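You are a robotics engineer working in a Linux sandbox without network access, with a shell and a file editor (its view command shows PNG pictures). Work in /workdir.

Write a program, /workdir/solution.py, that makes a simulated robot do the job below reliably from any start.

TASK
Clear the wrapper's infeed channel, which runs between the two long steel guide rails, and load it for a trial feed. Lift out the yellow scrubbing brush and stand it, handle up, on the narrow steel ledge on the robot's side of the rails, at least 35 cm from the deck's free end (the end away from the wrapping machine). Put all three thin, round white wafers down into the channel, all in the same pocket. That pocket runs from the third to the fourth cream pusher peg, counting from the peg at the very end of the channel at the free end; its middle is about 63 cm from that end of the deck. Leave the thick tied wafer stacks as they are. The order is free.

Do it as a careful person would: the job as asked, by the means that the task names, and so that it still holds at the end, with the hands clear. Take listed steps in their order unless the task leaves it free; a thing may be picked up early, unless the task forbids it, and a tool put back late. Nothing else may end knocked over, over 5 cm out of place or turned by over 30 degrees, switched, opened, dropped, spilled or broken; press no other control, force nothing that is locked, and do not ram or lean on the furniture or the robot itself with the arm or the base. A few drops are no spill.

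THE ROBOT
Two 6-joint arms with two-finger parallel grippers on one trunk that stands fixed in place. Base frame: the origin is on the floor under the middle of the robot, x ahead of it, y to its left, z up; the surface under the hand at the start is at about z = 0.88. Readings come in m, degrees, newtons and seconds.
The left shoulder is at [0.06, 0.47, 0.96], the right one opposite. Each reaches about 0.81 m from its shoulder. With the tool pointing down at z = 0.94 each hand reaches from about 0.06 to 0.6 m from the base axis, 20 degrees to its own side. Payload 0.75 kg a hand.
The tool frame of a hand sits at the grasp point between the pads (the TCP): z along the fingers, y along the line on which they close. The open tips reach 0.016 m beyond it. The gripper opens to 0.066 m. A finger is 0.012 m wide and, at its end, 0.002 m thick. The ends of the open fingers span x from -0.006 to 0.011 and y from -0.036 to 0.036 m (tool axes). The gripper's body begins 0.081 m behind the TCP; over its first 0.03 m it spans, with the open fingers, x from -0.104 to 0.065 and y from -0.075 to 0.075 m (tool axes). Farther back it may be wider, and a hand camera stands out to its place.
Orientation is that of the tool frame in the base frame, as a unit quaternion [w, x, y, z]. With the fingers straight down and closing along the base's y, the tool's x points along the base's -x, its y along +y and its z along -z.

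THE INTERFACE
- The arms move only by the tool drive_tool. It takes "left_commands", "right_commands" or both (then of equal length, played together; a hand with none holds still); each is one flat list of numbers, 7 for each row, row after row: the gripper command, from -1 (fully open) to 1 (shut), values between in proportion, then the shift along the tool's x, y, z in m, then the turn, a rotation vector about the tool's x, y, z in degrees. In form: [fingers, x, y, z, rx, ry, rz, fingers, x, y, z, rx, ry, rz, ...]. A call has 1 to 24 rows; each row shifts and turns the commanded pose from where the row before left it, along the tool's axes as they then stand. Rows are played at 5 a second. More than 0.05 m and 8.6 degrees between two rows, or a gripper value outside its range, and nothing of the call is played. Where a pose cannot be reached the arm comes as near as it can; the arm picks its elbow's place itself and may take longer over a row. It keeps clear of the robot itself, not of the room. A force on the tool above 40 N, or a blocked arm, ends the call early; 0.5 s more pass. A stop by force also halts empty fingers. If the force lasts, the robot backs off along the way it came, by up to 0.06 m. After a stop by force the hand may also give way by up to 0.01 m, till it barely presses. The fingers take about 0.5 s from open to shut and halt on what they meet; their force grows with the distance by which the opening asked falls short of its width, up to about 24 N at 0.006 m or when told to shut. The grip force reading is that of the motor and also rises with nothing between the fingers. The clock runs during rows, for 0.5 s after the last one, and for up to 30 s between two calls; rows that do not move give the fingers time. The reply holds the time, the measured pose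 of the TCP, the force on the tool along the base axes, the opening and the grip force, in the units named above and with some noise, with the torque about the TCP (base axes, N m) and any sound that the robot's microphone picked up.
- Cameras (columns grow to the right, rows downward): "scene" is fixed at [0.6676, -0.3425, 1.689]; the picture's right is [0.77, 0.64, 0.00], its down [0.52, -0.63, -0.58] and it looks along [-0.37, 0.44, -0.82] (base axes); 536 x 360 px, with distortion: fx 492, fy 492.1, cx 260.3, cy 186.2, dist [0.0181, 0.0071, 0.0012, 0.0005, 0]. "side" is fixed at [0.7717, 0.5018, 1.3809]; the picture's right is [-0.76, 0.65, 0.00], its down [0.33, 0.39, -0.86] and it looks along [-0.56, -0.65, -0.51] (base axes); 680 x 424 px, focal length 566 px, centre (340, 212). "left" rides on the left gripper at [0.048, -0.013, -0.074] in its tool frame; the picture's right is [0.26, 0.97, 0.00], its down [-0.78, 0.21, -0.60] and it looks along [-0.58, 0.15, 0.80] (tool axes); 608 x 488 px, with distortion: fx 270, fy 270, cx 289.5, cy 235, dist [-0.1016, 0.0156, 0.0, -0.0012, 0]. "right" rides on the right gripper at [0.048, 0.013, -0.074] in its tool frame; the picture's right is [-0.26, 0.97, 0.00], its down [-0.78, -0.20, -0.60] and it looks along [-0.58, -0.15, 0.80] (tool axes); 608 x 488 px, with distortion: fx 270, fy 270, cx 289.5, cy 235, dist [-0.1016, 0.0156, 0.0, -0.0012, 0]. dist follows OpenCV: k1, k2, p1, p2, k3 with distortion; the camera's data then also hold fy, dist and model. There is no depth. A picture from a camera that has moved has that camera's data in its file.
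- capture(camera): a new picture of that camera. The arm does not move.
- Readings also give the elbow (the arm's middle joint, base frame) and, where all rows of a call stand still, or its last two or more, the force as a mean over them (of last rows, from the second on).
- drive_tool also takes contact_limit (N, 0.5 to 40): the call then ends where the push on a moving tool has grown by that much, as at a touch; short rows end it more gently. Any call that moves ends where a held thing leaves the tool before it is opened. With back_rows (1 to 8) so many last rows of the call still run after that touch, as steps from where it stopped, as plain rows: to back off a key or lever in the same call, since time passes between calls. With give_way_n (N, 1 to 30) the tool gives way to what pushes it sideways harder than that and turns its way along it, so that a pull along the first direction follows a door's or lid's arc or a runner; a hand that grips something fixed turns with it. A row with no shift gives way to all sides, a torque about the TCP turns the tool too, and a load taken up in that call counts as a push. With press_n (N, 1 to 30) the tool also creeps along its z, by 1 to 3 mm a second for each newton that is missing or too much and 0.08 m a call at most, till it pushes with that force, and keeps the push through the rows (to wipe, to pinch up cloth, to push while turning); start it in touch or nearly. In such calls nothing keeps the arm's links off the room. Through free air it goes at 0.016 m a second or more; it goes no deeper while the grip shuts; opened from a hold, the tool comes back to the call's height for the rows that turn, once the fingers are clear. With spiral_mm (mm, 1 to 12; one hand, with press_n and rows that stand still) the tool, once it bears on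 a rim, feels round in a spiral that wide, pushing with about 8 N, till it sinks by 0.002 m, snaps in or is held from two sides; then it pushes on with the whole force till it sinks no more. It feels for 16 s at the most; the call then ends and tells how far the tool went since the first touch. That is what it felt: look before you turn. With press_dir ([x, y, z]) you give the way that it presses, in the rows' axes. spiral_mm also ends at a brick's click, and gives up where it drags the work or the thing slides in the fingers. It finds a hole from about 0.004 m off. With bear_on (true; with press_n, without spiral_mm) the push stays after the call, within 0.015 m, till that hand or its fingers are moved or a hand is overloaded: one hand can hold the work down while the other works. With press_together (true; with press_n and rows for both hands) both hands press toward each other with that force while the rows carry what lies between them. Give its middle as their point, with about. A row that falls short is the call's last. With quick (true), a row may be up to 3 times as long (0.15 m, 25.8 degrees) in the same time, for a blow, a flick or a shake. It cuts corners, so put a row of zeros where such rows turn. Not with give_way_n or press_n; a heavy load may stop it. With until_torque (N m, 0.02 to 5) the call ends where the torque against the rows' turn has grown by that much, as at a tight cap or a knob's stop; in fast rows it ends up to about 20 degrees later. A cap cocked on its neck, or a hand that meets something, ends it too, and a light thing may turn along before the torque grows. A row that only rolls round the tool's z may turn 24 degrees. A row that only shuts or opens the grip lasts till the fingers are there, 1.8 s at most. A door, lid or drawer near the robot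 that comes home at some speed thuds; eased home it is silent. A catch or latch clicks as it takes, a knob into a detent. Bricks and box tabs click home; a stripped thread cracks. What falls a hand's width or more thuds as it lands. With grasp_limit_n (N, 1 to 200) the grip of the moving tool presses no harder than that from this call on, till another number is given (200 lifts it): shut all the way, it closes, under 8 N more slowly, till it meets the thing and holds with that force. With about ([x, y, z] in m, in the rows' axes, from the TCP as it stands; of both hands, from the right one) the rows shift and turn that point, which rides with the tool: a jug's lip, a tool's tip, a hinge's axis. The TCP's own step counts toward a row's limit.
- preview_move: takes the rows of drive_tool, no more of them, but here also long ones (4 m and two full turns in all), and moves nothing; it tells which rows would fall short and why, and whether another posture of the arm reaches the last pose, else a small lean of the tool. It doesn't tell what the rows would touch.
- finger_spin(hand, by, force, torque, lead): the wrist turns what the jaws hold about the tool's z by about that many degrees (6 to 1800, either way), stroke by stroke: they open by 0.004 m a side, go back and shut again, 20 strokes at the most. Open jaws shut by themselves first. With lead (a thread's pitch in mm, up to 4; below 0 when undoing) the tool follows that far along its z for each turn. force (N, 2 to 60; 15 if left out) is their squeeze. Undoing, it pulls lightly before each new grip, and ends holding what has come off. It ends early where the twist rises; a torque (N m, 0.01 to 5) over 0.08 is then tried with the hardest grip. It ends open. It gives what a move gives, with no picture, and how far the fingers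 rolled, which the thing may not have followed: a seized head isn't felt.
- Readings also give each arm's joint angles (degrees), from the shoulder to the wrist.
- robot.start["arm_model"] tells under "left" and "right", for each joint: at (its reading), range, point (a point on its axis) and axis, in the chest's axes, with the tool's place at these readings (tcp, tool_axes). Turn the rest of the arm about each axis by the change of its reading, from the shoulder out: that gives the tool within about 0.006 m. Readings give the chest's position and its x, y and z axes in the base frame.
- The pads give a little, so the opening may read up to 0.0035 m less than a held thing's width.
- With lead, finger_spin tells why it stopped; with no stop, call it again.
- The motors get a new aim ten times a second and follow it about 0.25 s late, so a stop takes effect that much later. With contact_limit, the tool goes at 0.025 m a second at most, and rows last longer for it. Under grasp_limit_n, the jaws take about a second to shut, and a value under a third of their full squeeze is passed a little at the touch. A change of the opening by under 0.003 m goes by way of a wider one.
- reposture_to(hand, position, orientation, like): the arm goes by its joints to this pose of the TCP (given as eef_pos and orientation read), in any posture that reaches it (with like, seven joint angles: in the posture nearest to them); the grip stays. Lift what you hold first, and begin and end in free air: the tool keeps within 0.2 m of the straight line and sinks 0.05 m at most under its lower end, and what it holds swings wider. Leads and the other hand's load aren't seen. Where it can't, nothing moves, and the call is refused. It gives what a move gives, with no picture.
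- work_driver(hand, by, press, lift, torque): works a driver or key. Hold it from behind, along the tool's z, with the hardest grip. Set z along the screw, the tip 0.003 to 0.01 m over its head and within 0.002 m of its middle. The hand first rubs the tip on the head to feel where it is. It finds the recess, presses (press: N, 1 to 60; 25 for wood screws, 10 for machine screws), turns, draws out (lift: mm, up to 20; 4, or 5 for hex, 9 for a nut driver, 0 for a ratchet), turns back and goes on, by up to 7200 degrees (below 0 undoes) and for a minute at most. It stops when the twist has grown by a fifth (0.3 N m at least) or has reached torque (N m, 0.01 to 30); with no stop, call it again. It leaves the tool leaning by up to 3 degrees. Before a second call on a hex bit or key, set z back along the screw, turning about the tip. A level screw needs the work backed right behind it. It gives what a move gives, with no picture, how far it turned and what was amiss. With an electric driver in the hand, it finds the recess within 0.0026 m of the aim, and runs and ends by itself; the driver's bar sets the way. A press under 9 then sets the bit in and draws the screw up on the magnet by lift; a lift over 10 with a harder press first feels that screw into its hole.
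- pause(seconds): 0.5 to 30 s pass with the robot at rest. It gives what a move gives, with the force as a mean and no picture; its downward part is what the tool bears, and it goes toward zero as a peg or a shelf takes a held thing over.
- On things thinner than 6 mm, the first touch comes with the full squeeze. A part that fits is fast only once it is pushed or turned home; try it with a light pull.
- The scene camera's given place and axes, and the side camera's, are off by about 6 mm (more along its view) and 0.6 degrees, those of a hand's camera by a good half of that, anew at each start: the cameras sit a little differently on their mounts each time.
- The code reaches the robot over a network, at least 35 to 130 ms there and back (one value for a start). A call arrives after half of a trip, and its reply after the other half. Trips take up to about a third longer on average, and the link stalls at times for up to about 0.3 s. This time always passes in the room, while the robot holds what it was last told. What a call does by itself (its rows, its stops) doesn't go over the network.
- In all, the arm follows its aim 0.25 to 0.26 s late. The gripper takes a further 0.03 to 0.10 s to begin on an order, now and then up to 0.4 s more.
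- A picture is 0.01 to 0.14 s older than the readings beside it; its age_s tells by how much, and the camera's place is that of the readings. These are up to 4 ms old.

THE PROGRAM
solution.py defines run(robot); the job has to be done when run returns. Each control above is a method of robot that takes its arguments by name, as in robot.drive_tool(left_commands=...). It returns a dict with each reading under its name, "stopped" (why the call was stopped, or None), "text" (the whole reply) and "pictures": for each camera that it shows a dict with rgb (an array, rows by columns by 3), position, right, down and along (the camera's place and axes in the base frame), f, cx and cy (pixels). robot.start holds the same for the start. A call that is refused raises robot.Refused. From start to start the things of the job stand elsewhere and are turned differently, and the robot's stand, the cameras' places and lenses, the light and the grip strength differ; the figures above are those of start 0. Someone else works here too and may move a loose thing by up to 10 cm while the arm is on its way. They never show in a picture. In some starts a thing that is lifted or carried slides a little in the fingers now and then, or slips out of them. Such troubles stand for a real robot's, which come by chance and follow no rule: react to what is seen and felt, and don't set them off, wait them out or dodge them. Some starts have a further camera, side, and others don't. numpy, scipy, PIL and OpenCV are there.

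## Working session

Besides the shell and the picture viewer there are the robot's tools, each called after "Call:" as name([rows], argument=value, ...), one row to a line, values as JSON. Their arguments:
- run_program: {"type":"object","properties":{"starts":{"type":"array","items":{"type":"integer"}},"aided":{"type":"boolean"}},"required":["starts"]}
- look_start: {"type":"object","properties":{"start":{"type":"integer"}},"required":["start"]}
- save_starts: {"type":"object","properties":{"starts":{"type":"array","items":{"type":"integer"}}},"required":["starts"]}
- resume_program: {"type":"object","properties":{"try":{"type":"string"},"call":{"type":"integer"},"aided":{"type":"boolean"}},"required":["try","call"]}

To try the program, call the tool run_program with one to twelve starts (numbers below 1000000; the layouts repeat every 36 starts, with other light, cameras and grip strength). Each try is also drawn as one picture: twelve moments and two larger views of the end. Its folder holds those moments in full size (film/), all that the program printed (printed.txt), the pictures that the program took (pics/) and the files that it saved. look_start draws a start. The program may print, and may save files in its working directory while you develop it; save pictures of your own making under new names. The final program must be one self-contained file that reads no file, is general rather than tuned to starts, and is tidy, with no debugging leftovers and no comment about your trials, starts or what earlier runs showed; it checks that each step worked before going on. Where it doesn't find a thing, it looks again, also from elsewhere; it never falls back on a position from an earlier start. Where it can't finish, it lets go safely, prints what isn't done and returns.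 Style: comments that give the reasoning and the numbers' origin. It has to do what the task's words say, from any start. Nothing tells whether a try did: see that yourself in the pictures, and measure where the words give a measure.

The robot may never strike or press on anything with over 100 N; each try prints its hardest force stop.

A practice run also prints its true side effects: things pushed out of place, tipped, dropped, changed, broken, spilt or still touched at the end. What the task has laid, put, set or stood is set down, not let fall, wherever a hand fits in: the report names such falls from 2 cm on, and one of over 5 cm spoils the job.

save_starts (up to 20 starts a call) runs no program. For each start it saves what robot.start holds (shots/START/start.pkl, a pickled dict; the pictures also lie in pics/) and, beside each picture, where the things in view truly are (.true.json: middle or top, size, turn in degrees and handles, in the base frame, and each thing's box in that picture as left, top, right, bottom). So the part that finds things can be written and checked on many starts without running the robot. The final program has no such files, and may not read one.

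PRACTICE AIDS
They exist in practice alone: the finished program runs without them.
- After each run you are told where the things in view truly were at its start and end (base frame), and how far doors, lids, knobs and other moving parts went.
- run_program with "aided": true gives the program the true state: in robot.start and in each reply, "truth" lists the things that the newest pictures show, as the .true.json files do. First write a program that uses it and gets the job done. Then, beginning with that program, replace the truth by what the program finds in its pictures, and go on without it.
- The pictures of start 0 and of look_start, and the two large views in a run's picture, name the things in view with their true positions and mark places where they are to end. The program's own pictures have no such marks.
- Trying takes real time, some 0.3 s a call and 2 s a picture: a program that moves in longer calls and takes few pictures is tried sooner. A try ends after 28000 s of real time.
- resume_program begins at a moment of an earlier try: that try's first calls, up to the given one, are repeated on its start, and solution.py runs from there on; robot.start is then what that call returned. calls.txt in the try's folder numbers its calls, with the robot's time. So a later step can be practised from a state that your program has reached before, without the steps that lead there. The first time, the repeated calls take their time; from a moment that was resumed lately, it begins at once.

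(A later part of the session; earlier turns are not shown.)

Call:
run_program(starts=[1001,65,12,32,101,6], aided=true)

```text
start 1001: the program ran to its end; ended at 436 s after 269 calls; force stops 0; side effects: none; picture: runs/025_start1001/film.png
truly, at the start (base frame, m): scrubbing brush middle [0.552, -0.187, 0.922], turned 99.0 degrees; rear ledge top [0.355, 0.12, 0.88], turned 90.0 degrees; single sago wafer middle [0.369, 0.009, 0.882], turned 163.0 degrees; tail feed pocket top [0.55, -0.173, 0.88], turned 90.0 degrees; single sago wafer middle [0.391, -0.311, 0.882], turned 122.0 degrees; single sago wafer middle [0.333, -0.437, 0.882], turned -118.0 degrees; medium tied wafer stack middle [0.35, 0.5, 0.917], turned 90.0 degrees; long tied wafer stack middle [0.35, 0.65, 0.917], turned 90.0 degrees; long tied wafer stack middle [0.55, 0.417, 0.916], turned 90.0 degrees; chain pusher middle [0.55, 0.365, 0.882], slid to -0.0 (shut -0.104, open 0.004); chain pusher middle [0.55, 0.58, 0.882], slid to -0.0 (shut -0.104, open 0.004); chain pusher middle [0.55, -0.28, 0.882], slid to -0.0 (shut -0.104, open 0.004); short tied wafer stack middle [0.55, 0.68, 0.916], turned 90.0 degrees; fanned tied wafer stack middle [0.55, 0.204, 0.916], turned 90.0 degrees; chain pusher middle [0.55, -0.495, 0.882], slid to -0.0 (shut -0.104, open 0.004)
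truly, at the end (base frame, m): scrubbing brush middle [0.385, -0.344, 0.922], turned 90.0 degrees; rear ledge top [0.355, 0.12, 0.88], turned 90.0 degrees; single sago wafer middle [0.548, -0.128, 0.891], turned -125.0 degrees; tail feed pocket top [0.55, -0.173, 0.88], turned 90.0 degrees; single sago wafer middle [0.553, -0.113, 0.887], turned -166.0 degrees; single sago wafer middle [0.549, -0.127, 0.882], turned -31.0 degrees; medium tied wafer stack middle [0.35, 0.5, 0.917], turned 90.0 degrees; long tied wafer stack middle [0.35, 0.65, 0.917], turned 90.0 degrees; long tied wafer stack middle [0.55, 0.417, 0.916], turned 90.0 degrees; chain pusher middle [0.55, -0.495, 0.882], slid to -0.0 (shut -0.104, open 0.004); chain pusher middle [0.55, 0.365, 0.882], slid to -0.0 (shut -0.104, open 0.004); chain pusher middle [0.55, 0.58, 0.882], slid to -0.0 (shut -0.104, open 0.004); short tied wafer stack middle [0.55, 0.68, 0.916], turned 90.0 degrees; chain pusher middle [0.55, -0.28, 0.882], slid to -0.0 (shut -0.104, open 0.004)
truly, parts that move: chain pusher slides from -104 (shut) to 4 (open) mm: -0 at the start, -0 to -0 on the way, -0 at the end; sliding guide rail slides from 0 (shut) to 30 (open) mm: 0 at the start, 0 to 0 on the way, 0 at the end; tail clamp knob turns from 0 (shut) to 180 (open) degrees: 0 at the start, 0 to 0 on the way, 0 at the end; chain pusher slides from -95 (shut) to 13 (open) mm: -0 at the start, -0 to -0 on the way, -0 at the end; chain carrier slides from -363 (shut) to 1749 (open) mm: 0 at the start, 0 to 0 on the way, 0 at the end; chain pusher slides from -4 (shut) to 104 (open) mm: -0 at the start, -0 to -0 on the way, -0 at the end; chain carrier slides from -675 (shut) to 1438 (open) mm: 0 at the start, 0 to 0 on the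 way, 0 at the end; chain carrier slides from -244 (shut) to 1868 (open) mm: 0 at the start, 0 to 0 on the way, 0 at the end
                                                                                                                                                                                                                                                                                                                                                                                                                                                                                                                                                                                                                                                                                                                                                                                                                                                                                                                                                                                                                                                                                                                                                                                                                                                                                                                                                                                                                                                                                                                                                                                                                                                                                                                                                                                                                                                                                                                                                                                                                                                                                                                                                                                                                                                                                                                                                                   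                                                                                                                                                                                                                               .

start 65: the program ran to its end; ended at 435 s after 271 calls; force stops 0; side effects: none; picture: runs/025_start65/film.png
truly, at the start (base frame, m): scrubbing brush middle [0.552, -0.186, 0.922], turned 99.0 degrees; rear ledge top [0.355, 0.12, 0.88], turned 90.0 degrees; single sago wafer middle [0.369, 0.009, 0.882], turned 163.0 degrees; tail feed pocket top [0.55, -0.173, 0.88], turned 90.0 degrees; single sago wafer middle [0.391, -0.311, 0.882], turned 122.0 degrees; single sago wafer middle [0.333, -0.437, 0.882], turned -118.0 degrees; medium tied wafer stack middle [0.35, 0.5, 0.917], turned 90.0 degrees; long tied wafer stack middle [0.55, 0.417, 0.916], turned 90.0 degrees; long tied wafer stack middle [0.35, 0.65, 0.917], turned 90.0 degrees; chain pusher middle [0.55, 0.365, 0.882], slid to -0.0 (shut -0.104, open 0.004); chain pusher middle [0.55, 0.58, 0.882], slid to -0.0 (shut -0.104, open 0.004); short tied wafer stack middle [0.55, 0.68, 0.916], turned 90.0 degrees; chain pusher middle [0.55, -0.28, 0.882], slid to -0.0 (shut -0.104, open 0.004); fanned tied wafer stack middle [0.55, 0.204, 0.916], turned 90.0 degrees; chain pusher middle [0.55, -0.495, 0.882], slid to -0.0 (shut -0.104, open 0.004); long tied wafer stack middle [0.74, 0.42, 0.917], turned 98.0 degrees
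truly, at the end (base frame, m): scrubbing brush middle [0.387, -0.343, 0.922], turned 91.0 degrees; rear ledge top [0.355, 0.12, 0.88], turned 90.0 degrees; single sago wafer middle [0.55, -0.132, 0.891], turned -117.0 degrees; tail feed pocket top [0.55, -0.173, 0.88], turned 90.0 degrees; single sago wafer middle [0.55, -0.134, 0.887], turned -154.0 degrees; single sago wafer middle [0.551, -0.131, 0.882], turned -36.0 degrees; medium tied wafer stack middle [0.35, 0.5, 0.917], turned 90.0 degrees; long tied wafer stack middle [0.35, 0.65, 0.917], turned 90.0 degrees; long tied wafer stack middle [0.55, 0.417, 0.916], turned 90.0 degrees; chain pusher middle [0.55, -0.495, 0.882], slid to -0.0 (shut -0.104, open 0.004); chain pusher middle [0.55, 0.365, 0.882], slid to -0.0 (shut -0.104, open 0.004); chain pusher middle [0.55, 0.58, 0.882], slid to -0.0 (shut -0.104, open 0.004); short tied wafer stack middle [0.55, 0.68, 0.916], turned 90.0 degrees; chain pusher middle [0.55, -0.28, 0.882], slid to -0.0 (shut -0.104, open 0.004)
truly, parts that move: chain pusher slides from -104 (shut) to 4 (open) mm: -0 at the start, -0 to -0 on the way, -0 at the end; sliding guide rail slides from 0 (shut) to 30 (open) mm: 0 at the start, 0 to 0 on the way, 0 at the end; chain pusher slides from -95 (shut) to 13 (open) mm: -0 at the start, -0 to -0 on the way, -0 at the end; tail clamp knob turns from 0 (shut) to 180 (open) degrees: 0 at the start, 0 to 0 on the way, 0 at the end; chain carrier slides from -244 (shut) to 1868 (open) mm: 0 at the start, 0 to 0 on the way, 0 at the end; chain carrier slides from -148 (shut) to 1965 (open) mm: 0 at the start, 0 to 0 on the way, 0 at the end; chain carrier slides from -363 (shut) to 1749 (open) mm: 0 at the start, 0 to 0 on the way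, 0 at the end; chain pusher slides from -4 (shut) to 104 (open) mm: -0 at the start, -0 to -0 on the way, -0 at the end
                                                                                                                                                                                                                                                                                                                                                                                                                                                                                                                                                                                                                                                                                                                                                                                                                                                                                                                                                                                                                                                                                                                                                                                                                                                                                                                                                                                                                                                                                                                                                                                                                                                                                                                                                                                                                                                                                                                                                                                                                                                                                                                                                                                                                                                                                                                                                                       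                                                                                                                                                                                                                           .

start 12: the program ran to its end; ended at 418 s after 253 calls; force stops 0; side effects: none; picture: runs/025_start12/film.png
truly, at the start (base frame, m): scrubbing brush middle [0.6, -0.128, 0.922], turned 90.0 degrees; rear ledge top [0.405, 0.17, 0.88], turned 90.0 degrees; single sago wafer middle [0.373, 0.061, 0.882], turned 164.0 degrees; single sago wafer middle [0.379, -0.089, 0.882], turned -43.0 degrees; single sago wafer middle [0.391, -0.219, 0.882], turned -177.0 degrees; chain pusher middle [0.6, -0.23, 0.882], slid to -0.0 (shut -0.104, open 0.004); chain pusher middle [0.6, -0.015, 0.882], slid to -0.0 (shut -0.104, open 0.004); chain pusher middle [0.6, 0.2, 0.882], slid to -0.0 (shut -0.104, open 0.004); fanned tied wafer stack middle [0.6, 0.254, 0.916], turned 90.0 degrees; chain carrier middle [0.596, -0.23, 0.794], slid to 0.0 (shut -0.46, open 1.653); chain carrier middle [0.596, -0.112, 0.794], slid to 0.0 (shut -0.578, open 1.534); chain carrier middle [0.596, -0.015, 0.794], slid to 0.0 (shut -0.675, open 1.438)
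truly, at the end (base frame, m): scrubbing brush middle [0.423, -0.233, 0.922], turned 89.0 degrees; rear ledge top [0.405, 0.17, 0.88], turned 90.0 degrees; single sago wafer middle [0.601, -0.088, 0.891], turned -110.0 degrees; tail feed pocket top [0.6, -0.123, 0.88], turned 90.0 degrees; single sago wafer middle [0.599, -0.087, 0.887], turned 37.0 degrees; single sago wafer middle [0.6, -0.088, 0.882], turned -96.0 degrees; medium tied wafer stack middle [0.4, 0.55, 0.917], turned 90.0 degrees; long tied wafer stack middle [0.4, 0.7, 0.917], turned 90.0 degrees; long tied wafer stack middle [0.6, 0.467, 0.916], turned 90.0 degrees; chain pusher middle [0.6, -0.445, 0.882], slid to -0.0 (shut -0.104, open 0.004); chain pusher middle [0.6, 0.415, 0.882], slid to -0.0 (shut -0.104, open 0.004)
truly, parts that move: chain pusher slides from -104 (shut) to 4 (open) mm: -0 at the start, -0 to -0 on the way, -0 at the end; chain carrier slides from -460 (shut) to 1653 (open) mm: 0 at the start, 0 to 0 on the way, 0 at the end; chain carrier slides from -578 (shut) to 1534 (open) mm: 0 at the start, 0 to 0 on the way, 0 at the end; chain carrier slides from -675 (shut) to 1438 (open) mm: 0 at the start, 0 to 0 on the way, 0 at the end; sliding guide rail slides from 0 (shut) to 30 (open) mm: 0 at the start, 0 to 0 on the way, 0 at the end; chain pusher slides from -4 (shut) to 104 (open) mm: -0 at the start, -0 to -0 on the way, -0 at the end; chain carrier slides from -890 (shut) to 1223 (open) mm: 0 at the start, 0 to 0 on the way, 0 at the end; chain carrier slides from -244 (shut) to 1868 (open) mm: 0 at the start, 0 to 0 on the way, 0 at the end
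                                                                                                                                                                                                                                                                                                                                                                                                                                                                                                                                                                                                                                                                                                                                                                                                                                                                                                                                                                                                                                                                                                                                                                                                                                                                                                                                                                                                                                                                                                                                                                                                                                                                                                                                                                                                                                                                                                                                                                                                                                                                                                                                                                                                                                                                                                                                                                                                                                                                                                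                                                                                                  .

start 32: the program ran to its end; ended at 417 s after 250 calls; force stops 0; side effects: none; picture: runs/025_start32/film.png
truly, at the start (base frame, m): scrubbing brush middle [0.65, 0.122, 0.922], turned 90.0 degrees; rear ledge top [0.455, 0.42, 0.88], turned 90.0 degrees; single sago wafer middle [0.444, 0.203, 0.882], turned 101.0 degrees; tail feed pocket top [0.65, 0.127, 0.88], turned 90.0 degrees; single sago wafer middle [0.403, -0.028, 0.882], turned -88.0 degrees; single sago wafer middle [0.5, -0.078, 0.882], turned 102.0 degrees; chain pusher middle [0.65, 0.235, 0.882], slid to -0.0 (shut -0.104, open 0.004); chain pusher middle [0.65, 0.02, 0.882], slid to -0.0 (shut -0.104, open 0.004)
truly, at the end (base frame, m): scrubbing brush middle [0.483, 0.396, 0.922], turned 87.0 degrees; rear ledge top [0.455, 0.42, 0.88], turned 90.0 degrees; single sago wafer middle [0.653, 0.087, 0.882], turned 43.0 degrees; tail feed pocket top [0.65, 0.127, 0.88], turned 90.0 degrees; single sago wafer middle [0.651, 0.088, 0.887], turned -154.0 degrees; single sago wafer middle [0.653, 0.092, 0.891], turned 38.0 degrees; fanned tied wafer stack middle [0.65, 0.504, 0.916], turned 90.0 degrees
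truly, parts that move: chain pusher slides from -104 (shut) to 4 (open) mm: -0 at the start, -0 to -0 on the way, -0 at the end; sliding guide rail slides from 0 (shut) to 30 (open) mm: 0 at the start, 0 to 0 on the way, 0 at the end; chain carrier slides from -890 (shut) to 1223 (open) mm: 0 at the start, 0 to 0 on the way, 0 at the end; chain carrier slides from -793 (shut) to 1320 (open) mm: 0 at the start, 0 to 0 on the way, 0 at the end; chain carrier slides from -675 (shut) to 1438 (open) mm: 0 at the start, 0 to 0 on the way, 0 at the end; chain carrier slides from -578 (shut) to 1534 (open) mm: 0 at the start, 0 to 0 on the way, 0 at the end; chain carrier slides from -460 (shut) to 1653 (open) mm: 0 at the start, 0 to 0 on the way, 0 at the end; chain pusher slides from -95 (shut) to 13 (open) mm: -0 at the start, -0 to -0 on the way, -0 at the end
                                                                                                                                                                                                                                                                                                                                                                                                                                                                                                                                                                                                                                                                                                                                                                                                                                                                                                                                                                                                                                                                                                                                                                                                                                                                                                                                                                                                                                                                                                                                                                                         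                                                                                                                                                                                                                                                                                                                                                                                                                                                                                                                                                                                                                                                                                                                                                                                                                                                                                                                                                                                                         .

start 101: the program ran to its end; ended at 459 s after 283 calls; force stops 0; side effects: none; picture: runs/025_start101/film.png
truly, at the start (base frame, m): scrubbing brush middle [0.552, -0.186, 0.922], turned 99.0 degrees; rear ledge top [0.355, 0.12, 0.88], turned 90.0 degrees; single sago wafer middle [0.369, 0.009, 0.882], turned 163.0 degrees; single sago wafer middle [0.391, -0.311, 0.882], turned 122.0 degrees; single sago wafer middle [0.333, -0.437, 0.882], turned -118.0 degrees; medium tied wafer stack middle [0.35, 0.5, 0.917], turned 90.0 degrees; long tied wafer stack middle [0.35, 0.65, 0.917], turned 90.0 degrees; long tied wafer stack middle [0.55, 0.417, 0.916], turned 90.0 degrees; chain pusher middle [0.55, 0.365, 0.882], slid to -0.0 (shut -0.104, open 0.004); chain pusher middle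 [0.55, 0.58, 0.882], slid to -0.0 (shut -0.104, open 0.004); chain pusher middle [0.55, -0.28, 0.882], slid to -0.0 (shut -0.104, open 0.004); short tied wafer stack middle [0.55, 0.68, 0.916], turned 90.0 degrees; fanned tied wafer stack middle [0.55, 0.204, 0.916], turned 90.0 degrees; chain pusher middle [0.55, -0.495, 0.882], slid to -0.0 (shut -0.104, open 0.004)
truly, at the end (base frame, m): scrubbing brush middle [0.383, -0.345, 0.922], turned 90.0 degrees; rear ledge top [0.355, 0.12, 0.88], turned 90.0 degrees; single sago wafer middle [0.551, -0.128, 0.891], turned -116.0 degrees; tail feed pocket top [0.55, -0.173, 0.88], turned 90.0 degrees; single sago wafer middle [0.549, -0.134, 0.882], turned -163.0 degrees; single sago wafer middle [0.547, -0.14, 0.887], turned -35.0 degrees; medium tied wafer stack middle [0.35, 0.5, 0.917], turned 90.0 degrees; long tied wafer stack middle [0.35, 0.65, 0.917], turned 90.0 degrees; long tied wafer stack middle [0.55, 0.417, 0.916], turned 90.0 degrees; chain pusher middle [0.55, -0.495, 0.882], slid to -0.0 (shut -0.104, open 0.004); chain pusher middle [0.55, 0.365, 0.882], slid to -0.0 (shut -0.104, open 0.004); chain pusher middle [0.55, 0.58, 0.882], slid to -0.0 (shut -0.104, open 0.004); short tied wafer stack middle [0.55, 0.68, 0.916], turned 90.0 degrees
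truly, parts that move: chain pusher slides from -104 (shut) to 4 (open) mm: -0 at the start, -0 to -0 on the way, -0 at the end; sliding guide rail slides from 0 (shut) to 30 (open) mm: 0 at the start, 0 to 0 on the way, 0 at the end; chain carrier slides from -675 (shut) to 1438 (open) mm: 0 at the start, 0 to 0 on the way, 0 at the end; chain pusher slides from -4 (shut) to 104 (open) mm: -0 at the start, -0 to -0 on the way, -0 at the end; chain pusher slides from -95 (shut) to 13 (open) mm: -0 at the start, -0 to -0 on the way, -0 at the end; tail clamp knob turns from 0 (shut) to 180 (open) degrees: 0 at the start, 0 to 0 on the way, 0 at the end; chain carrier slides from -244 (shut) to 1868 (open) mm: 0 at the start, 0 to 0 on the way, 0 at the end; chain carrier slides from -148 (shut) to 1965 (open) mm: 0 at the start, 0 to 0 on the way, 0 at the end
                                                                                                                                                                                                                                                                                                                                                                                                                                                                                                                                                                                                                                                                                                                                                                                                                                                                                                                                                                                                                                                                                                                                                                                                                                                                                                                                                                                                                                                                                                                                                                                       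                                                                                                                                                                                                                                                                                                                                                                                                                                                                                                                                                                                                                                                                                                                                                                                                                                                                                                                                                                                                           .

start 6: the program ran to its end; ended at 460 s after 279 calls; force stops 0; side effects: none; picture: runs/025_start6/film.png
truly, at the start (base frame, m): scrubbing brush middle [0.55, -0.078, 0.922], turned 90.0 degrees; rear ledge top [0.355, 0.22, 0.88], turned 90.0 degrees; single sago wafer middle [0.348, 0.237, 0.882], turned 178.0 degrees; tail feed pocket top [0.55, -0.073, 0.88], turned 90.0 degrees; single sago wafer middle [0.322, 0.118, 0.882], turned 115.0 degrees; single sago wafer middle [0.365, -0.223, 0.882], turned -91.0 degrees; chain pusher middle [0.55, -0.18, 0.882], slid to -0.0 (shut -0.104, open 0.004); chain pusher middle [0.55, 0.035, 0.882], slid to -0.0 (shut -0.104, open 0.004); chain pusher middle [0.55, 0.25, 0.882], slid to -0.0 (shut -0.104, open 0.004); fanned tied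 wafer stack middle [0.55, 0.304, 0.916], turned 90.0 degrees; chain pusher middle [0.55, -0.395, 0.882], slid to -0.0 (shut -0.104, open 0.004); sliding guide rail middle [0.623, 0.287, 0.903], slid to 0.0 (shut 0.0, open 0.03)
truly, at the end (base frame, m): scrubbing brush middle [0.385, -0.257, 0.922], turned 89.0 degrees; rear ledge top [0.355, 0.22, 0.88], turned 90.0 degrees; single sago wafer middle [0.548, -0.038, 0.891], turned -105.0 degrees; tail feed pocket top [0.55, -0.073, 0.88], turned 90.0 degrees; single sago wafer middle [0.55, -0.037, 0.887], turned -168.0 degrees; single sago wafer middle [0.546, -0.035, 0.882], turned -12.0 degrees; medium tied wafer stack middle [0.35, 0.6, 0.917], turned 90.0 degrees; long tied wafer stack middle [0.55, 0.517, 0.916], turned 90.0 degrees; chain pusher middle [0.55, 0.465, 0.882], slid to -0.0 (shut -0.104, open 0.004); fanned tied wafer stack middle [0.55, 0.304, 0.916], turned 90.0 degrees; chain pusher middle [0.55, -0.395, 0.882], slid to -0.0 (shut -0.104, open 0.004); long tied wafer stack middle [0.35, 0.75, 0.917], turned 90.0 degrees; chain pusher middle [0.55, -0.609, 0.873], slid to -0.0 (shut -0.095, open 0.013)
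truly, parts that move: chain pusher slides from -104 (shut) to 4 (open) mm: -0 at the start, -0 to -0 on the way, -0 at the end; sliding guide rail slides from 0 (shut) to 30 (open) mm: 0 at the start, 0 to 0 on the way, 0 at the end; chain pusher slides from -95 (shut) to 13 (open) mm: -0 at the start, -0 to -0 on the way, -0 at the end; tail clamp knob turns from 0 (shut) to 180 (open) degrees: 0 at the start, 0 to 0 on the way, 0 at the end; chain carrier slides from -244 (shut) to 1868 (open) mm: 0 at the start, 0 to 0 on the way, 0 at the end; chain carrier slides from -148 (shut) to 1965 (open) mm: 0 at the start, 0 to 0 on the way, 0 at the end; chain carrier slides from -363 (shut) to 1749 (open) mm: 0 at the start, 0 to 0 on the way, 0 at the end; chain carrier slides from -31 (shut) to 2082 (open) mm: 0 at the start, 0 to 0 on the way, 0 at the end
                                                                                                                                                                                                                                                                                                                                                                                                                                                                                                                                                                                                                                                                                                                                                                                                                                                                                                                                                                                                                                                                                                                                                                                                                                                                                                                                                                                                                                                                                                                                                                                        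                                                                                                                                                                                                                                                                                                                                                                                                                                                                                                                                                                                                                                                                                                                                                                                                                                                                                                                                                                                                          .
```

```bash
cd /workdir; cat dev/sum.sh; dev/sum.sh 025; ls runs/025_start6 runs/023_start1001; cat src/p7.py
```

```text
#!/bin/bash
for d in /workdir/runs/$1_*; do echo "== ${d##*/} $(grep -E '^(Done|Not done)' $d/printed.txt) $(grep -E '^end' $d/printed.txt | cut -c1-24)"; grep -E "Setback|STOP|Error|SOUND|not flat|glimpse|WHELD" $d/printed.txt | cut -c1-130 | uniq -c | head -${2:-12}; done
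== 025_start1001 Done. end 436 s, 269 calls    
      1    WHELD [-15.   0.   1.] w 0.0033 [-80, 51]
      1    WHELD [-13.   1.  13.] w 0.0032 [-80, 51]
      1    WHELD [-13.   1.   6.] w 0.0032 [-80, 51]
== 025_start101 Done. end 459 s, 283 calls    
      1 Setback: a wafer is not where it was
      1    WHELD [-12.   1.   3.] w 0.0032 [-80, 51]
      1    WHELD [-16.   0.  -1.] w 0.0034 [-80, 51]
      1    WHELD [-13.   1.   1.] w 0.0036 [-80, 51]
== 025_start12 Done. end 418 s, 253 calls    
      1    WHELD [-3.  0.  1.] w 0.0032 [-80, 48]
      1    WHELD [-4.  1.  3.] w 0.0032 [-80, 48]
      1    WHELD [-4.  1.  1.] w 0.0034 [-80, 48]
== 025_start32 Done. end 417 s, 250 calls    
      1    WHELD [-2.  1.  6.] w 0.0034 [-60, 48]
      1    WHELD [-3.  1.  1.] w 0.0032 [-60, 48]
      1    WHELD [-3.  0.  1.] w 0.0031 [-60, 48]
== 025_start6 Done. end 460 s, 279 calls    
      1    WHELD [-0. -5.  5.] w 0.0033 [-80, 51]
      1    WHELD [ 2. -4.  3.] w 0.0037 [-80, 51]
      1    WHELD [ 2. -5.  4.] w 0.0033 [-80, 51]
== 025_start65 Done. end 435 s, 271 calls    
      1    WHELD [-10.   2.   1.] w 0.0033 [-80, 51]
      1    WHELD [-12.   2.   0.] w 0.0031 [-80, 51]
      1    WHELD [-11.   1.   2.] w 0.0033 [-80, 51]
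runs/023_start1001:
calls.txt
film
film.png
pics
printed.txt
solution.py

runs/025_start6:
calls.txt
film
film.png
log.pkl
pics
printed.txt
solution.py
state.pkl


# --------------------------------------------------------------------------
# The brush
# --------------------------------------------------------------------------

BRUSH_MIN_Y = FREE_END + 0.35 + 0.082       # from here on all of it is over 35 cm from the free end
BRUSH_ROOM = 0.082 + WAFER_R + 0.035        # from its middle to that of a wafer well past its end
BRUSH_CLEAR = 0.028     # over the rail or the deck: the arm may sag, and the handle slide, by 10 mm each
RAIL_GAP = 0.026        # the brush is stood this far from the rail
OUTER_LANE = -0.25      # a wafer here rests well on the deck and passes the standing brush

HANDLE_WIDTH, BODY_WIDTH = 0.022, 0.038     # between the pads: across the handle; from bristle tips to back

# A way to hold the brush: the tool's pose, the brush's pose in the tool's axes (hold), the width between
# the pads and the opening beforehand. Costs are in units of one wafer that has to be slid aside.
Grip = collections.namedtuple("Grip", "cost tool hold width opening")


def grip_for(width):
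    return 1 - 2 * width / OPENING


def clear_path(arm, poses, skin, boxes, margin):
    """Joint path through the poses if all are within reach, with some to spare, and clear by margin."""
    path = arm.solve_all(poses)
    if (path is not None and all(Q_LOW[2] + 4 < q[2] < Q_HIGH[2] - 3 and q[4] > 22 for q in path)
            and all(arm.gap(q, skin, boxes) >= margin for q in path)):
        return path
    return None


def tool_for(pose, hold):
    """The tool's pose when the brush, held so, has this pose."""
    R = pose[1] @ hold[1].T
    return pose[0] - R @ hold[0], R


def brush_for(tool, hold):
    return tool[0] + tool[1] @ hold[0], tool[1] @ hold[1]


def release_width(grip):
    """A finger that lies under the bristles has only 4 mm to open into."""
    return 0.048 if grip.width == HANDLE_WIDTH else BODY_WIDTH + 0.008


def backed_off(p, R, distance=0.045):
    return p - R[:, 2] * distance, R


def resting(x, y, z, R):
    """Pose of the brush with its middle over (x, y) and its lowest point at z."""
    return at_height([x, y] - R[:2, 2] * BRUSH_MIDDLE, z - (BRUSH_SKIN @ R[2]).min()), R


class BrushWork(Watch):
    """Lifts the brush, also from where it may have fallen, and stands it on the ledge."""

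    def __init__(self, robot):
        super().__init__(robot)
        self.brush_set_down = False     # one that has slipped out is taken up again, however it has landed

    def brush_stands(self):
        """Whether it was set down, and is seen to stand lengthwise on the ledge, far enough from the free end."""
        if not (self.brush_set_down and self.brush_measured):
            return False
        p, R = self.brush
        return (R[2, 2] > 0.98 and abs(R[1, 0]) > 0.9 and abs(p[2] - DECK) < 0.01
                and (p + BRUSH_SKIN @ R.T)[:, 1].min() > self.y0 + FREE_END + 0.352
                and EDGE + 0.075 < p[0] - self.cx < RAIL_FOOT - 0.03)

    def in_brush_way(self, y):
        """The wafers on the ledge that lie level with the brush's place at y."""
        return [w for w in self.wafers if abs(w[1] - y) < BRUSH_ROOM - 0.015 and self.surface(w)[0] == DECK]

    def brush_spots(self):
        """Places along the ledge with their costs; the best are free, and away from the pocket and the loading."""
        def cost(y):
            busy = np.clip(y, min(self.y0, 0) - 0.03, max(self.y0, 0) + 0.03)
            behind = sum((w[1] - y) * (y - busy) > 0 for w in self.wafers)
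            return (len(self.in_brush_way(y)) + 0.3 * behind
                    + 80 * max(0.0, 0.25 - abs(y - busy)) ** 2 + abs(y - self.y0))
        return {y: cost(y) for y in self.y0 + np.arange(BRUSH_MIN_Y + 0.025, 0.46, 0.02)}

    def make_room(self, wafer, y):
        """Slide a wafer past the end of the brush's place at y, or at least out beside it."""
        outer = self.cx + OUTER_LANE
        toward = np.sign(self.y0 / 2 - y)
        past = [(x, y + toward * (BRUSH_ROOM + more)) for more in (0, 0.04) for x in (outer, wafer[0])]
        return (self.slide_to(wafer, past) or wafer[0] < outer + 0.007
                or self.slide_to(wafer, [(outer, wafer[1] + dy) for dy in (0, 0.04, -0.04, 0.09, -0.09)]))

    def brush_grips(self):
        """All grips that leave the open hand clear of the brush and the machine.

        The handle is taken as deep between the pads as may be, so that it stays there if it slides.
        A brush that lies on its side has its handle on the deck, and is taken by its upper edge instead.
        """
        p, R = self.brush
        along, boxes = R[:, 0], self.boxes(brush=False)
        across = unit(np.cross(along, UP))
        down = np.cross(along, across)
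        edge = R[:, 1] * np.copysign(1, R[2, 1])

        def clear(tcp, tool, opening, margin):
            hand, body = (tcp + skin @ tool.T for skin in (hand_skin(opening), BODY))
            return (box_gap((hand - p) @ R, BRUSH_BOXES[:1]) > 0.002 and box_gap(hand, boxes) > margin
                    and box_gap((body - p) @ R, BRUSH_BOXES[1:]) > 0.003)

        for lean, flip in itertools.product((0, 15, -15, 30, -30, 42, -42, 52, -52), (1, -1)):
            ahead = along * np.tan(np.radians(lean))
            for slant in (0, 12, -12, 18, -18, 24, -24, 34, -34):
                z = unit(ahead + across * np.tan(np.radians(slant)) + down)
                tool = frame(z, flip * np.cross(z, along))
                # 13 mm are left free on each side of the handle; only 7 where it leans on a rail.
                for (opening, margin), depth in itertools.product(((0.048, 0.006), (0.036, 0.002)),
                                                                  np.arange(0.016, -0.011, -0.004)):
                    tcp = p + R[:, 2] * BRUSH_HANDLE + z * depth
                    if clear(tcp, tool, opening, margin):
                        # What counts is how far it may slide before it is out. Between slanted
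                        # jaws it also rolls as it slides; and the camera sees more from the high side.
                        spare = (depth + TIP) * np.cos(np.radians(lean))
                        cost = (150 * (0.078 - spare - opening) + abs(lean) / 100 + abs(slant) / 20 - tool[2, 0] / 4)
                        yield Grip(cost, (tcp, tool), ((p - tcp) @ tool, tool.T @ R), HANDLE_WIDTH, opening)
                        break
            # The closing jaws turn the brush square to themselves, so they may start a little askew.
            for askew in (0, 15, -15) if edge[2] > 0.5 else ():
                square, offset = frame(ahead - edge, flip * R[:, 2]), R[:, 2] * BODY_WIDTH / 2 + edge * 0.018
                tcp, tool = p + offset, matrix(along * askew) @ square
                if clear(tcp, tool, 0.058, 0.006):
                    yield Grip(1.5 + abs(lean) / 50 + abs(askew) / 15, (tcp, tool),
                               (-offset @ square, square.T @ R), BODY_WIDTH, 0.058)

    def brush_stances(self, grip):
        """Ways to set the brush down: (cost, x, axes). The best is upright, lengthwise and near the rail."""
        R = grip.tool[1] @ grip.hold[1]
        # Held by the handle and pressed down at over 20 degrees, it would roll over. With a finger
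        # under its bristles it cannot be set down flat, but from 24 degrees it rights itself.
        tilts = (0, 12, -12) if grip.width == HANDLE_WIDTH else (24, -24)
        stances = [((skew / 12) ** 2 + abs(tilt) / 5, turn(2, heading + skew) @ turn(0, tilt))
                   for heading, skew, tilt in itertools.product((90, -90), (0, 18, -18, 36, -36), tilts)]
        if grip.width == BODY_WIDTH:
            # It is righted most easily with its handle away from the robot, so it may be laid like that first.
            laid = [turn(2, swing) @ R for swing in range(-150, 181, 30)]
            stances += [(25 - 10 * stance[0, 2], stance) for stance in laid if stance[0, 2] > R[0, 2] + 0.5]
        for (cost, stance), nearer in itertools.product(stances, (0, 0.045)):
            x = self.cx + RAIL_FOOT - RAIL_GAP - ((BRUSH_SKIN - UP * BRUSH_MIDDLE) @ stance[0]).max() - nearer
            if x > self.cx + EDGE + 0.055:
                yield cost + np.linalg.norm(rotvec(stance @ R.T)) / 45 + 60 * nearer, x, stance

    def plan_legs(self, arm, grip, x, y, stance):
        """Joint paths that take the brush up, across to the ledge, along it, and nearly down; or None."""
        boxes = self.boxes(brush=False)
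        end = tool_for(resting(x, y, DECK, stance), grip.hold)
        if not clear_path(arm, [end, backed_off(*end)], hand_skin(release_width(grip)), boxes, 0.003):
            return None
        p, R = brush_for(grip.tool, grip.hold)
        middle, lowest = (p + R[:, 2] * BRUSH_MIDDLE)[:2], (p + BRUSH_SKIN @ R.T)[:, 2].min()
        swing = rotvec(stance @ R.T)
        scale = np.array([1, 1, 1.4, 0.003 * np.linalg.norm(swing) + 1e-6])    # 6 degrees count as 18 mm
        for floor, early in itertools.product((DECK, RAIL_TOP), (1, 0.5, 0)):
            # Each key is x and y of the brush's middle, its lowest z, and the share of its turn.
            start, lifted = [*middle, lowest, 0], [*middle, max(lowest + 0.001, floor + BRUSH_CLEAR), 0]
            across = [x, middle[1], floor + BRUSH_CLEAR, early]
            # Should it slip out, it had better not be high; once it has its stance it fits beside the rail.
            low = [x, middle[1], DECK + BRUSH_CLEAR, 1] if early == 1 else across
            over, down = [x, y, DECK + BRUSH_CLEAR, 1], [x, y, DECK + 0.014, 1]
            legs = [[resting(*key[:3], matrix(swing * key[3]) @ R)
                     for key in subdivide(keys * scale, 0.018)[1:] / scale]
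                    for keys in map(np.array, ([start, lifted], [lifted, across, low], [low, over], [over, down]))]
            tools = [tool_for(pose, grip.hold) for leg in legs for pose in leg]
            path = arm.solve_all([grip.tool] + tools) and clear_path(arm, tools, hand_skin(grip.width), boxes, 0.003)
            if path and all(box_gap(bp + BRUSH_SKIN @ bR.T, boxes) > 0.008 for leg in legs[1:] for bp, bR in leg):
                return np.split(np.array(path), np.cumsum([len(leg) for leg in legs[:-1]]))
        return None

    def brush_moves(self, grips, spots):
        """The feasible moves, cheapest first, with one of the grips (arm, Grip) to one of the spots."""
        # Far over on the other arm's side, an arm is too stretched to feel the brush touch down.
        options = [(grip.cost + cost + spots[y] + 15 * max(0.0, -y * arm.side - 0.05), arm, grip, x, y, stance)
                   for arm, grip in grips for cost, x, stance in self.brush_stances(grip) for y in spots]
        for _, arm, grip, x, y, stance in sorted(options, key=lambda option: option[0]):
            if y in spots and (legs := self.plan_legs(arm, grip, x, y, stance)):
                yield arm, grip, y, legs

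    def brush_approach(self, arm, grip):
        """Joints from which to look at the brush, those at this grip and those with the brush lifted; or None."""
        (p, R), (bp, bR) = grip.tool, self.brush
        points = bp + BRUSH_SKIN @ bR.T
        floor = RAIL_TOP if points[:, 0].max() > self.cx + RAIL_FOOT else DECK
        poses = [(p - R[:, 2] * 0.06 + UP * 0.02, R), (p, R), (p + UP * (floor + BRUSH_CLEAR - points[:, 2].min()), R)]
        return clear_path(arm, poses, hand_skin(grip.opening), self.boxes(brush=False), 0.002)

    def choose_brush_move(self, spots):
        """The arm, the grip and the spot; wafers that are in the way there are slid aside."""
        grips = [(arm, grip._replace(cost=grip.cost + max(0.0, STRETCHED - path[-1][2]) / 15))
                 for grip in self.brush_grips() for arm in self.arms if (path := self.brush_approach(arm, grip))]
        for arm, grip, y, _ in self.brush_moves(grips, spots):
            if all(self.make_room(wafer, y) for wafer in self.in_brush_way(y)):
                return arm, grip, y
            del spots[y]
        raise Setback("the brush is out of reach")

    def take_brush(self, arm, grip):
        self.go(arm, self.brush_approach(arm, grip)[0], grip=-1)
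        self.brush_measured = False
        for short, step in ((0.035, 0.015), (0.0, 0.008)):
            # It may have been moved meanwhile, so what shows of it from here has to be where it should.
            match, count = brush_overlap(self.snap(arm), *self.brush)
            if match < 0.4 * count:
                raise Setback("the brush is not where it was")
            arm.line(backed_off(*grip.tool, short)[0], step=step, grip=grip_for(grip.opening))
            arm.settle(0.003)
        self.brush_set_down = False
        arm.set_grip(1, touching=True)
        if abs(arm.width - grip.width) > 0.007:
            raise Setback("the jaws did not close on the brush as meant")

    def watch_grip(self, arm, grip):
        """Look at the brush in hand; returns the grip, renewed if it has plainly shifted between the pads."""
        if arm.width < grip.width / 2:
            raise Setback("the brush slipped out")
        p, R = fit_held_brush(self.snap(arm), grip.hold)
        # The fit is good to about 3 mm and 5 degrees, which is up to 9 mm at the bristles.
        shift = np.linalg.norm(p - grip.hold[0] + BRUSH_SKIN @ (R - grip.hold[1]).T, axis=1).max()
        return grip._replace(tool=arm.pose(arm.target), hold=(p, R)) if shift > 0.012 else grip

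    def carry_brush(self, spots):
        arm, grip, y = self.choose_brush_move(spots)
        self.take_brush(arm, grip)
        spots = {other: 10 * abs(other - y) for other in spots if other == y or not self.in_brush_way(other)}
        planned, legs = None, []
        # Set down after it has rolled in the fingers, it would tip over. So it is looked at
        # after every leg; if it has shifted, the legs are planned anew and caught up with.
        for stage in range(7):
            if grip is not planned:
                move = next(self.brush_moves([(arm, grip)], spots), None)
                if move is None:
                    raise Setback("the brush cannot be carried on")
                planned, legs = grip, move[3]
                arm.load = grip.hold[0] + BRUSH_SKIN @ grip.hold[1].T
            if not legs:
                break
            due = len(legs) - max(0, 3 - stage)
            try:
                arm.follow(np.vstack(legs[:due]))
            finally:
                self.brush = brush_for(arm.pose(), grip.hold)
            legs, grip = legs[due:], self.watch_grip(arm, grip)
        arm.touch_down(0.024)
        self.brush_set_down = True
        arm.let_go(grip_for(release_width(grip)))
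        # Straight back, or a finger would hook the handle.
        arm.line(backed_off(*arm.pose(arm.target))[0], step=0.008)
        arm.withdraw(self.boxes())
        self.find_brush()

    def shift_brush(self):
        """Stand the brush elsewhere, since it may hide a wafer or bar its way."""
        self.find_brush()
        self.carry_brush({y: cost for y, cost in self.brush_spots().items() if abs(y - self.brush[0][1]) > 0.2})

    def move_brush(self):
        self.find_brush()
        # One that had to be set down askew takes a second move.
        for _ in range(2):
            if not self.brush_stands():
                self.search_ledge(3 - self.loaded, sides=1)
                self.carry_brush(self.brush_spots())
        if not self.brush_stands():
            raise Setback("the brush does not stand on the ledge")
```

Call:
run_program(starts=[364,367,370,371,374,378,379,380,381,384,386,387], aided=false)

```text
start 364: the program ran to its end; ended at 435 s after 253 calls; force stops 0; side effects: none; picture: runs/026_start364/film.png
truly, at the start (base frame, m): scrubbing brush middle [0.6, 0.072, 0.922], turned 90.0 degrees; rear ledge top [0.405, 0.37, 0.88], turned 90.0 degrees; single sago wafer middle [0.408, 0.15, 0.882], turned 51.0 degrees; tail feed pocket top [0.6, 0.077, 0.88], turned 90.0 degrees; single sago wafer middle [0.373, -0.051, 0.882], turned -93.0 degrees; single sago wafer middle [0.369, -0.153, 0.882], turned 83.0 degrees; chain pusher middle [0.6, 0.185, 0.882], slid to -0.0 (shut -0.104, open 0.004); chain pusher middle [0.6, -0.03, 0.882], slid to -0.0 (shut -0.104, open 0.004); chain pusher middle [0.6, -0.245, 0.882], slid to -0.0 (shut -0.104, open 0.004); chain pusher middle [0.6, 0.4, 0.882], slid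 to -0.0 (shut -0.104, open 0.004); fanned tied wafer stack middle [0.6, 0.454, 0.916], turned 90.0 degrees; chain pusher middle [0.6, 0.089, 0.782], slid to -0.0 (shut -0.004, open 0.104)
truly, at the end (base frame, m): scrubbing brush middle [0.436, 0.349, 0.922], turned 90.0 degrees; rear ledge top [0.405, 0.37, 0.88], turned 90.0 degrees; single sago wafer middle [0.596, 0.044, 0.882], turned -29.0 degrees; tail feed pocket top [0.6, 0.077, 0.88], turned 90.0 degrees; single sago wafer middle [0.601, 0.042, 0.887], turned -175.0 degrees; single sago wafer middle [0.598, 0.04, 0.891], turned 1.0 degrees; fanned tied wafer stack middle [0.6, 0.454, 0.916], turned 90.0 degrees; medium tied wafer stack middle [0.4, 0.75, 0.917], turned 90.0 degrees; wafer crumb middle [0.502, 0.212, 0.926], turned 95.0 degrees; chain pusher middle [0.6, 0.4, 0.882], slid to -0.0 (shut -0.104, open 0.004); chain pusher middle [0.6, -0.458, 0.873], slid to -0.0 (shut -0.095, open 0.013); long tied wafer stack middle [0.6, 0.667, 0.916], turned 90.0 degrees
truly, parts that move: chain pusher slides from -104 (shut) to 4 (open) mm: -0 at the start, -0 to -0 on the way, -0 at the end; chain pusher slides from -4 (shut) to 104 (open) mm: -0 at the start, -0 to -0 on the way, -0 at the end; sliding guide rail slides from 0 (shut) to 30 (open) mm: 0 at the start, 0 to 0 on the way, 0 at the end; chain carrier slides from -460 (shut) to 1653 (open) mm: 0 at the start, 0 to 0 on the way, 0 at the end; chain carrier slides from -363 (shut) to 1749 (open) mm: 0 at the start, 0 to 0 on the way, 0 at the end; chain pusher slides from -95 (shut) to 13 (open) mm: -0 at the start, -0 to -0 on the way, -0 at the end; tail clamp knob turns from 0 (shut) to 180 (open) degrees: 0 at the start, 0 to 0 on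 the way, 0 at the end; chain carrier slides from -244 (shut) to 1868 (open) mm: 0 at the start, 0 to 0 on the way, 0 at the end
                                                                                                                                                                                                                                                                                                                                                                                                                                                                                                                                                                                                                                                                                                                                                                                                                                                                                                                                                                                                                                                                                                                                                                                                                                                                                                                                                                                                                                                                                                                                                                                                                                                                                                                                                                                                                                                                                                                                                                                                                                                                                                                                                                                                                                                                                                                                                               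                                                                                                                                                                                                                                   .

start 367: the program ran to its end; ended at 382 s after 230 calls; force stops 0; side effects: none; picture: runs/026_start367/film.png
truly, at the start (base frame, m): scrubbing brush middle [0.65, 0.222, 0.922], turned 90.0 degrees; rear ledge top [0.455, 0.52, 0.88], turned 90.0 degrees; single sago wafer middle [0.41, 0.189, 0.882], turned 91.0 degrees; tail feed pocket top [0.65, 0.227, 0.88], turned 90.0 degrees; single sago wafer middle [0.467, 0.036, 0.882], turned -172.0 degrees; single sago wafer middle [0.416, -0.063, 0.882], turned 84.0 degrees; chain pusher middle [0.65, 0.335, 0.882], slid to -0.0 (shut -0.104, open 0.004); chain pusher middle [0.65, 0.12, 0.882], slid to -0.0 (shut -0.104, open 0.004); chain pusher middle [0.65, -0.095, 0.882], slid to -0.0 (shut -0.104, open 0.004); chain carrier middle [0.646, 0.238, 0.794], slid to 0.0 (shut -0.578, open 1.534)
truly, at the end (base frame, m): scrubbing brush middle [0.484, 0.495, 0.922], turned 90.0 degrees; rear ledge top [0.455, 0.52, 0.88], turned 90.0 degrees; single sago wafer middle [0.653, 0.193, 0.882], turned 38.0 degrees; tail feed pocket top [0.65, 0.227, 0.88], turned 90.0 degrees; single sago wafer middle [0.653, 0.189, 0.887], turned 135.0 degrees; single sago wafer middle [0.653, 0.194, 0.891], turned 29.0 degrees
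truly, parts that move: chain pusher slides from -104 (shut) to 4 (open) mm: -0 at the start, -0 to -0 on the way, -0 at the end; chain carrier slides from -578 (shut) to 1534 (open) mm: 0 at the start, 0 to 0 on the way, 0 at the end; sliding guide rail slides from 0 (shut) to 30 (open) mm: 0 at the start, 0 to 0 on the way, 0 at the end; chain carrier slides from -675 (shut) to 1438 (open) mm: 0 at the start, 0 to 0 on the way, 0 at the end; chain carrier slides from -460 (shut) to 1653 (open) mm: 0 at the start, 0 to 0 on the way, 0 at the end; chain carrier slides from -363 (shut) to 1749 (open) mm: 0 at the start, 0 to 0 on the way, 0 at the end; chain carrier slides from -244 (shut) to 1868 (open) mm: 0 at the start, 0 to 0 on the way, 0 at the end; chain carrier slides from -148 (shut) to 1965 (open) mm: 0 at the start, 0 to 0 on the way, 0 at the end
                                                                                                                                                                                                                                                                                                                                                                                                                                                                                                                                                                                                                                                                                                                                                                                                                                                                                                                                                                                                                                                                                                                                                                                                                                                                                                                                                                                                                                                                                                                                                                                         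                                                                                                                                                                                                                                                                                                                                                                                                                                                                                                                                                                                                                                                                                                                                                                                                                                                                                                                                                                                                         .

start 370: the program ran to its end; ended at 419 s after 238 calls; force stops 0; side effects: none; picture: runs/026_start370/film.png
truly, at the start (base frame, m): scrubbing brush middle [0.65, 0.222, 0.922], turned 90.0 degrees; rear ledge top [0.455, 0.52, 0.88], turned 90.0 degrees; single sago wafer middle [0.482, 0.109, 0.882], turned 76.0 degrees; single sago wafer middle [0.484, -0.006, 0.882], turned -22.0 degrees; single sago wafer middle [0.493, -0.117, 0.882], turned -161.0 degrees; medium tied wafer stack middle [0.45, 0.9, 0.917], turned 90.0 degrees; long tied wafer stack middle [0.45, 1.05, 0.917], turned 90.0 degrees; long tied wafer stack middle [0.65, 0.817, 0.916], turned 90.0 degrees; chain pusher middle [0.65, -0.095, 0.882], slid to -0.0 (shut -0.104, open 0.004); chain pusher middle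 [0.65, 0.765, 0.882], slid to -0.0 (shut -0.104, open 0.004)
truly, at the end (base frame, m): scrubbing brush middle [0.481, 0.491, 0.922], turned 90.0 degrees; rear ledge top [0.455, 0.52, 0.88], turned 90.0 degrees; single sago wafer middle [0.653, 0.185, 0.882], turned 28.0 degrees; tail feed pocket top [0.65, 0.227, 0.88], turned 90.0 degrees; single sago wafer middle [0.653, 0.185, 0.887], turned -75.0 degrees; single sago wafer middle [0.653, 0.187, 0.891], turned 150.0 degrees
truly, parts that move: chain pusher slides from -104 (shut) to 4 (open) mm: -0 at the start, -0 to -0 on the way, -0 at the end; chain carrier slides from -793 (shut) to 1320 (open) mm: 0 at the start, 0 to 0 on the way, 0 at the end; sliding guide rail slides from 0 (shut) to 30 (open) mm: 0 at the start, 0 to 0 on the way, 0 at the end; chain carrier slides from -675 (shut) to 1438 (open) mm: 0 at the start, 0 to 0 on the way, 0 at the end; chain carrier slides from -578 (shut) to 1534 (open) mm: 0 at the start, 0 to 0 on the way, 0 at the end; chain carrier slides from -244 (shut) to 1868 (open) mm: 0 at the start, 0 to 0 on the way, 0 at the end; chain pusher slides from -95 (shut) to 13 (open) mm: -0 at the start, -0 to -0 on the way, -0 at the end; chain carrier slides from -31 (shut) to 2082 (open) mm: 0 at the start, 0 to 0 on the way, 0 at the end
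                                                                                                                                                                                                                                                                                                                                                                                                                                                                                                                                                                                                                                                                                                                                                                                                                                                                                                                                                                                                                                                                                                                                                                                                                                                                                                                                                                                                                                                                                                                                                                                                                                                                                                                                                                                                                                                                                                                                                                                                                                                                                                                                                                                                                                                                                                                                                                                                                                                                                                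                                                                                                  .

start 371: the program ran to its end; ended at 453 s after 284 calls; force stops 0; side effects: none; picture: runs/026_start371/film.png
truly, at the start (base frame, m): scrubbing brush middle [0.55, -0.078, 0.922], turned 90.0 degrees; rear ledge top [0.355, 0.22, 0.88], turned 90.0 degrees; single sago wafer middle [0.4, 0.178, 0.882], turned -168.0 degrees; tail feed pocket top [0.55, -0.073, 0.88], turned 90.0 degrees; single sago wafer middle [0.339, 0.035, 0.882], turned 175.0 degrees; single sago wafer middle [0.314, -0.184, 0.882], turned 35.0 degrees; chain pusher middle [0.55, -0.609, 0.873], slid to -0.0 (shut -0.095, open 0.013); chain pusher middle [0.55, 0.035, 0.882], slid to -0.0 (shut -0.104, open 0.004); chain pusher middle [0.55, 0.25, 0.882], slid to -0.0 (shut -0.104, open 0.004); fanned tied wafer stack middle [0.55, 0.304, 0.916], turned 90.0 degrees; chain pusher middle [0.55, -0.18, 0.882], slid to -0.0 (shut -0.104, open 0.004)
truly, at the end (base frame, m): scrubbing brush middle [0.385, -0.246, 0.922], turned 90.0 degrees; rear ledge top [0.355, 0.22, 0.88], turned 90.0 degrees; single sago wafer middle [0.548, -0.036, 0.891], turned -90.0 degrees; tail feed pocket top [0.55, -0.073, 0.88], turned 90.0 degrees; single sago wafer middle [0.548, -0.025, 0.887], turned -108.0 degrees; single sago wafer middle [0.546, -0.041, 0.882], turned 117.0 degrees; medium tied wafer stack middle [0.35, 0.6, 0.917], turned 90.0 degrees; long tied wafer stack middle [0.55, 0.517, 0.916], turned 90.0 degrees; chain pusher middle [0.55, 0.465, 0.882], slid to -0.0 (shut -0.104, open 0.004); chain pusher middle [0.55, -0.395, 0.882], slid to -0.0 (shut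 -0.104, open 0.004); fanned tied wafer stack middle [0.55, 0.304, 0.916], turned 90.0 degrees; long tied wafer stack middle [0.35, 0.75, 0.917], turned 90.0 degrees; chain pusher middle [0.55, -0.609, 0.873], slid to -0.0 (shut -0.095, open 0.013)
truly, parts that move: chain pusher slides from -95 (shut) to 13 (open) mm: -0 at the start, -0 to -0 on the way, -0 at the end; chain pusher slides from -104 (shut) to 4 (open) mm: -0 at the start, -0 to -0 on the way, -0 at the end; sliding guide rail slides from 0 (shut) to 30 (open) mm: 0 at the start, 0 to 0 on the way, 0 at the end; tail clamp knob turns from 0 (shut) to 180 (open) degrees: 0 at the start, 0 to 0 on the way, 0 at the end; chain carrier slides from -363 (shut) to 1749 (open) mm: 0 at the start, 0 to 0 on the way, 0 at the end; chain carrier slides from -460 (shut) to 1653 (open) mm: 0 at the start, 0 to 0 on the way, 0 at the end; chain carrier slides from -244 (shut) to 1868 (open) mm: 0 at the start, 0 to 0 on the way, 0 at the end; chain carrier slides from -148 (shut) to 1965 (open) mm: 0 at the start, 0 to 0 on the way, 0 at the end
                                                                                                                                                                                                                                                                                                                                                                                                                                                                                                                                                                                                                                                                                                                                                                                                                                                                                                                                                                                                                                                                                                                                                                                                                                                                                                                              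                                                                                                                                                                                                                                                                                                                                                                                                                                                                                                                                                                                                                                                                                                                                                                                                                                                                                                                                                                                                                                                                                                                                                                                                                                                                    .

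start 374: the program ran to its end; ended at 513 s after 307 calls; force stops 0; side effects: none; picture: runs/026_start374/film.png
truly, at the start (base frame, m): scrubbing brush middle [0.55, 0.022, 0.922], turned 90.0 degrees; rear ledge top [0.355, 0.32, 0.88], turned 90.0 degrees; single sago wafer middle [0.379, 0.306, 0.882], turned 154.0 degrees; tail feed pocket top [0.55, 0.027, 0.88], turned 90.0 degrees; single sago wafer middle [0.32, 0.191, 0.882], turned -20.0 degrees; single sago wafer middle [0.395, -0.05, 0.882], turned 177.0 degrees; chain pusher middle [0.55, -0.08, 0.882], slid to -0.0 (shut -0.104, open 0.004); chain pusher middle [0.55, 0.135, 0.882], slid to -0.0 (shut -0.104, open 0.004); chain pusher middle [0.55, 0.35, 0.882], slid to -0.0 (shut -0.104, open 0.004); fanned tied wafer stack middle [0.55, 0.404, 0.916], turned 90.0 degrees; chain pusher middle [0.55, -0.295, 0.882], slid to -0.0 (shut -0.104, open 0.004); sliding guide rail middle [0.623, 0.387, 0.903], slid to 0.0 (shut 0.0, open 0.03)
truly, at the end (base frame, m): scrubbing brush middle [0.388, 0.454, 0.922], turned 90.0 degrees; rear ledge top [0.355, 0.32, 0.88], turned 90.0 degrees; single sago wafer middle [0.551, -0.013, 0.887], turned 73.0 degrees; tail feed pocket top [0.55, 0.027, 0.88], turned 90.0 degrees; single sago wafer middle [0.549, -0.013, 0.882], turned -99.0 degrees; single sago wafer middle [0.55, -0.011, 0.891], turned 96.0 degrees; fanned tied wafer stack middle [0.55, 0.404, 0.916], turned 90.0 degrees; medium tied wafer stack middle [0.35, 0.7, 0.917], turned 90.0 degrees; long tied wafer stack middle [0.55, 0.617, 0.916], turned 90.0 degrees; chain pusher middle [0.55, 0.565, 0.882], slid to -0.0 (shut -0.104, open 0.004); chain pusher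 middle [0.55, -0.509, 0.873], slid to -0.0 (shut -0.095, open 0.013); chain pusher middle [0.55, 0.35, 0.882], slid to -0.0 (shut -0.104, open 0.004); sliding guide rail middle [0.623, 0.387, 0.903], slid to 0.0 (shut 0.0, open 0.03); chain pusher middle [0.55, -0.295, 0.882], slid to -0.0 (shut -0.104, open 0.004); wafer crumb middle [0.452, 0.162, 0.926], turned 95.0 degrees
truly, parts that move: chain pusher slides from -104 (shut) to 4 (open) mm: -0 at the start, -0 to -0 on the way, -0 at the end; sliding guide rail slides from 0 (shut) to 30 (open) mm: 0 at the start, 0 to 0 on the way, 0 at the end; chain pusher slides from -95 (shut) to 13 (open) mm: -0 at the start, -0 to -0 on the way, -0 at the end; tail clamp knob turns from 0 (shut) to 180 (open) degrees: 0 at the start, 0 to 0 on the way, 0 at the end; chain carrier slides from -460 (shut) to 1653 (open) mm: 0 at the start, 0 to 0 on the way, -0 at the end; chain carrier slides from -363 (shut) to 1749 (open) mm: 0 at the start, 0 to 0 on the way, 0 at the end; chain pusher slides from -4 (shut) to 104 (open) mm: -0 at the start, -0 to -0 on the way, -0 at the end; chain carrier slides from -244 (shut) to 1868 (open) mm: 0 at the start, 0 to 0 on the way, 0 at the end
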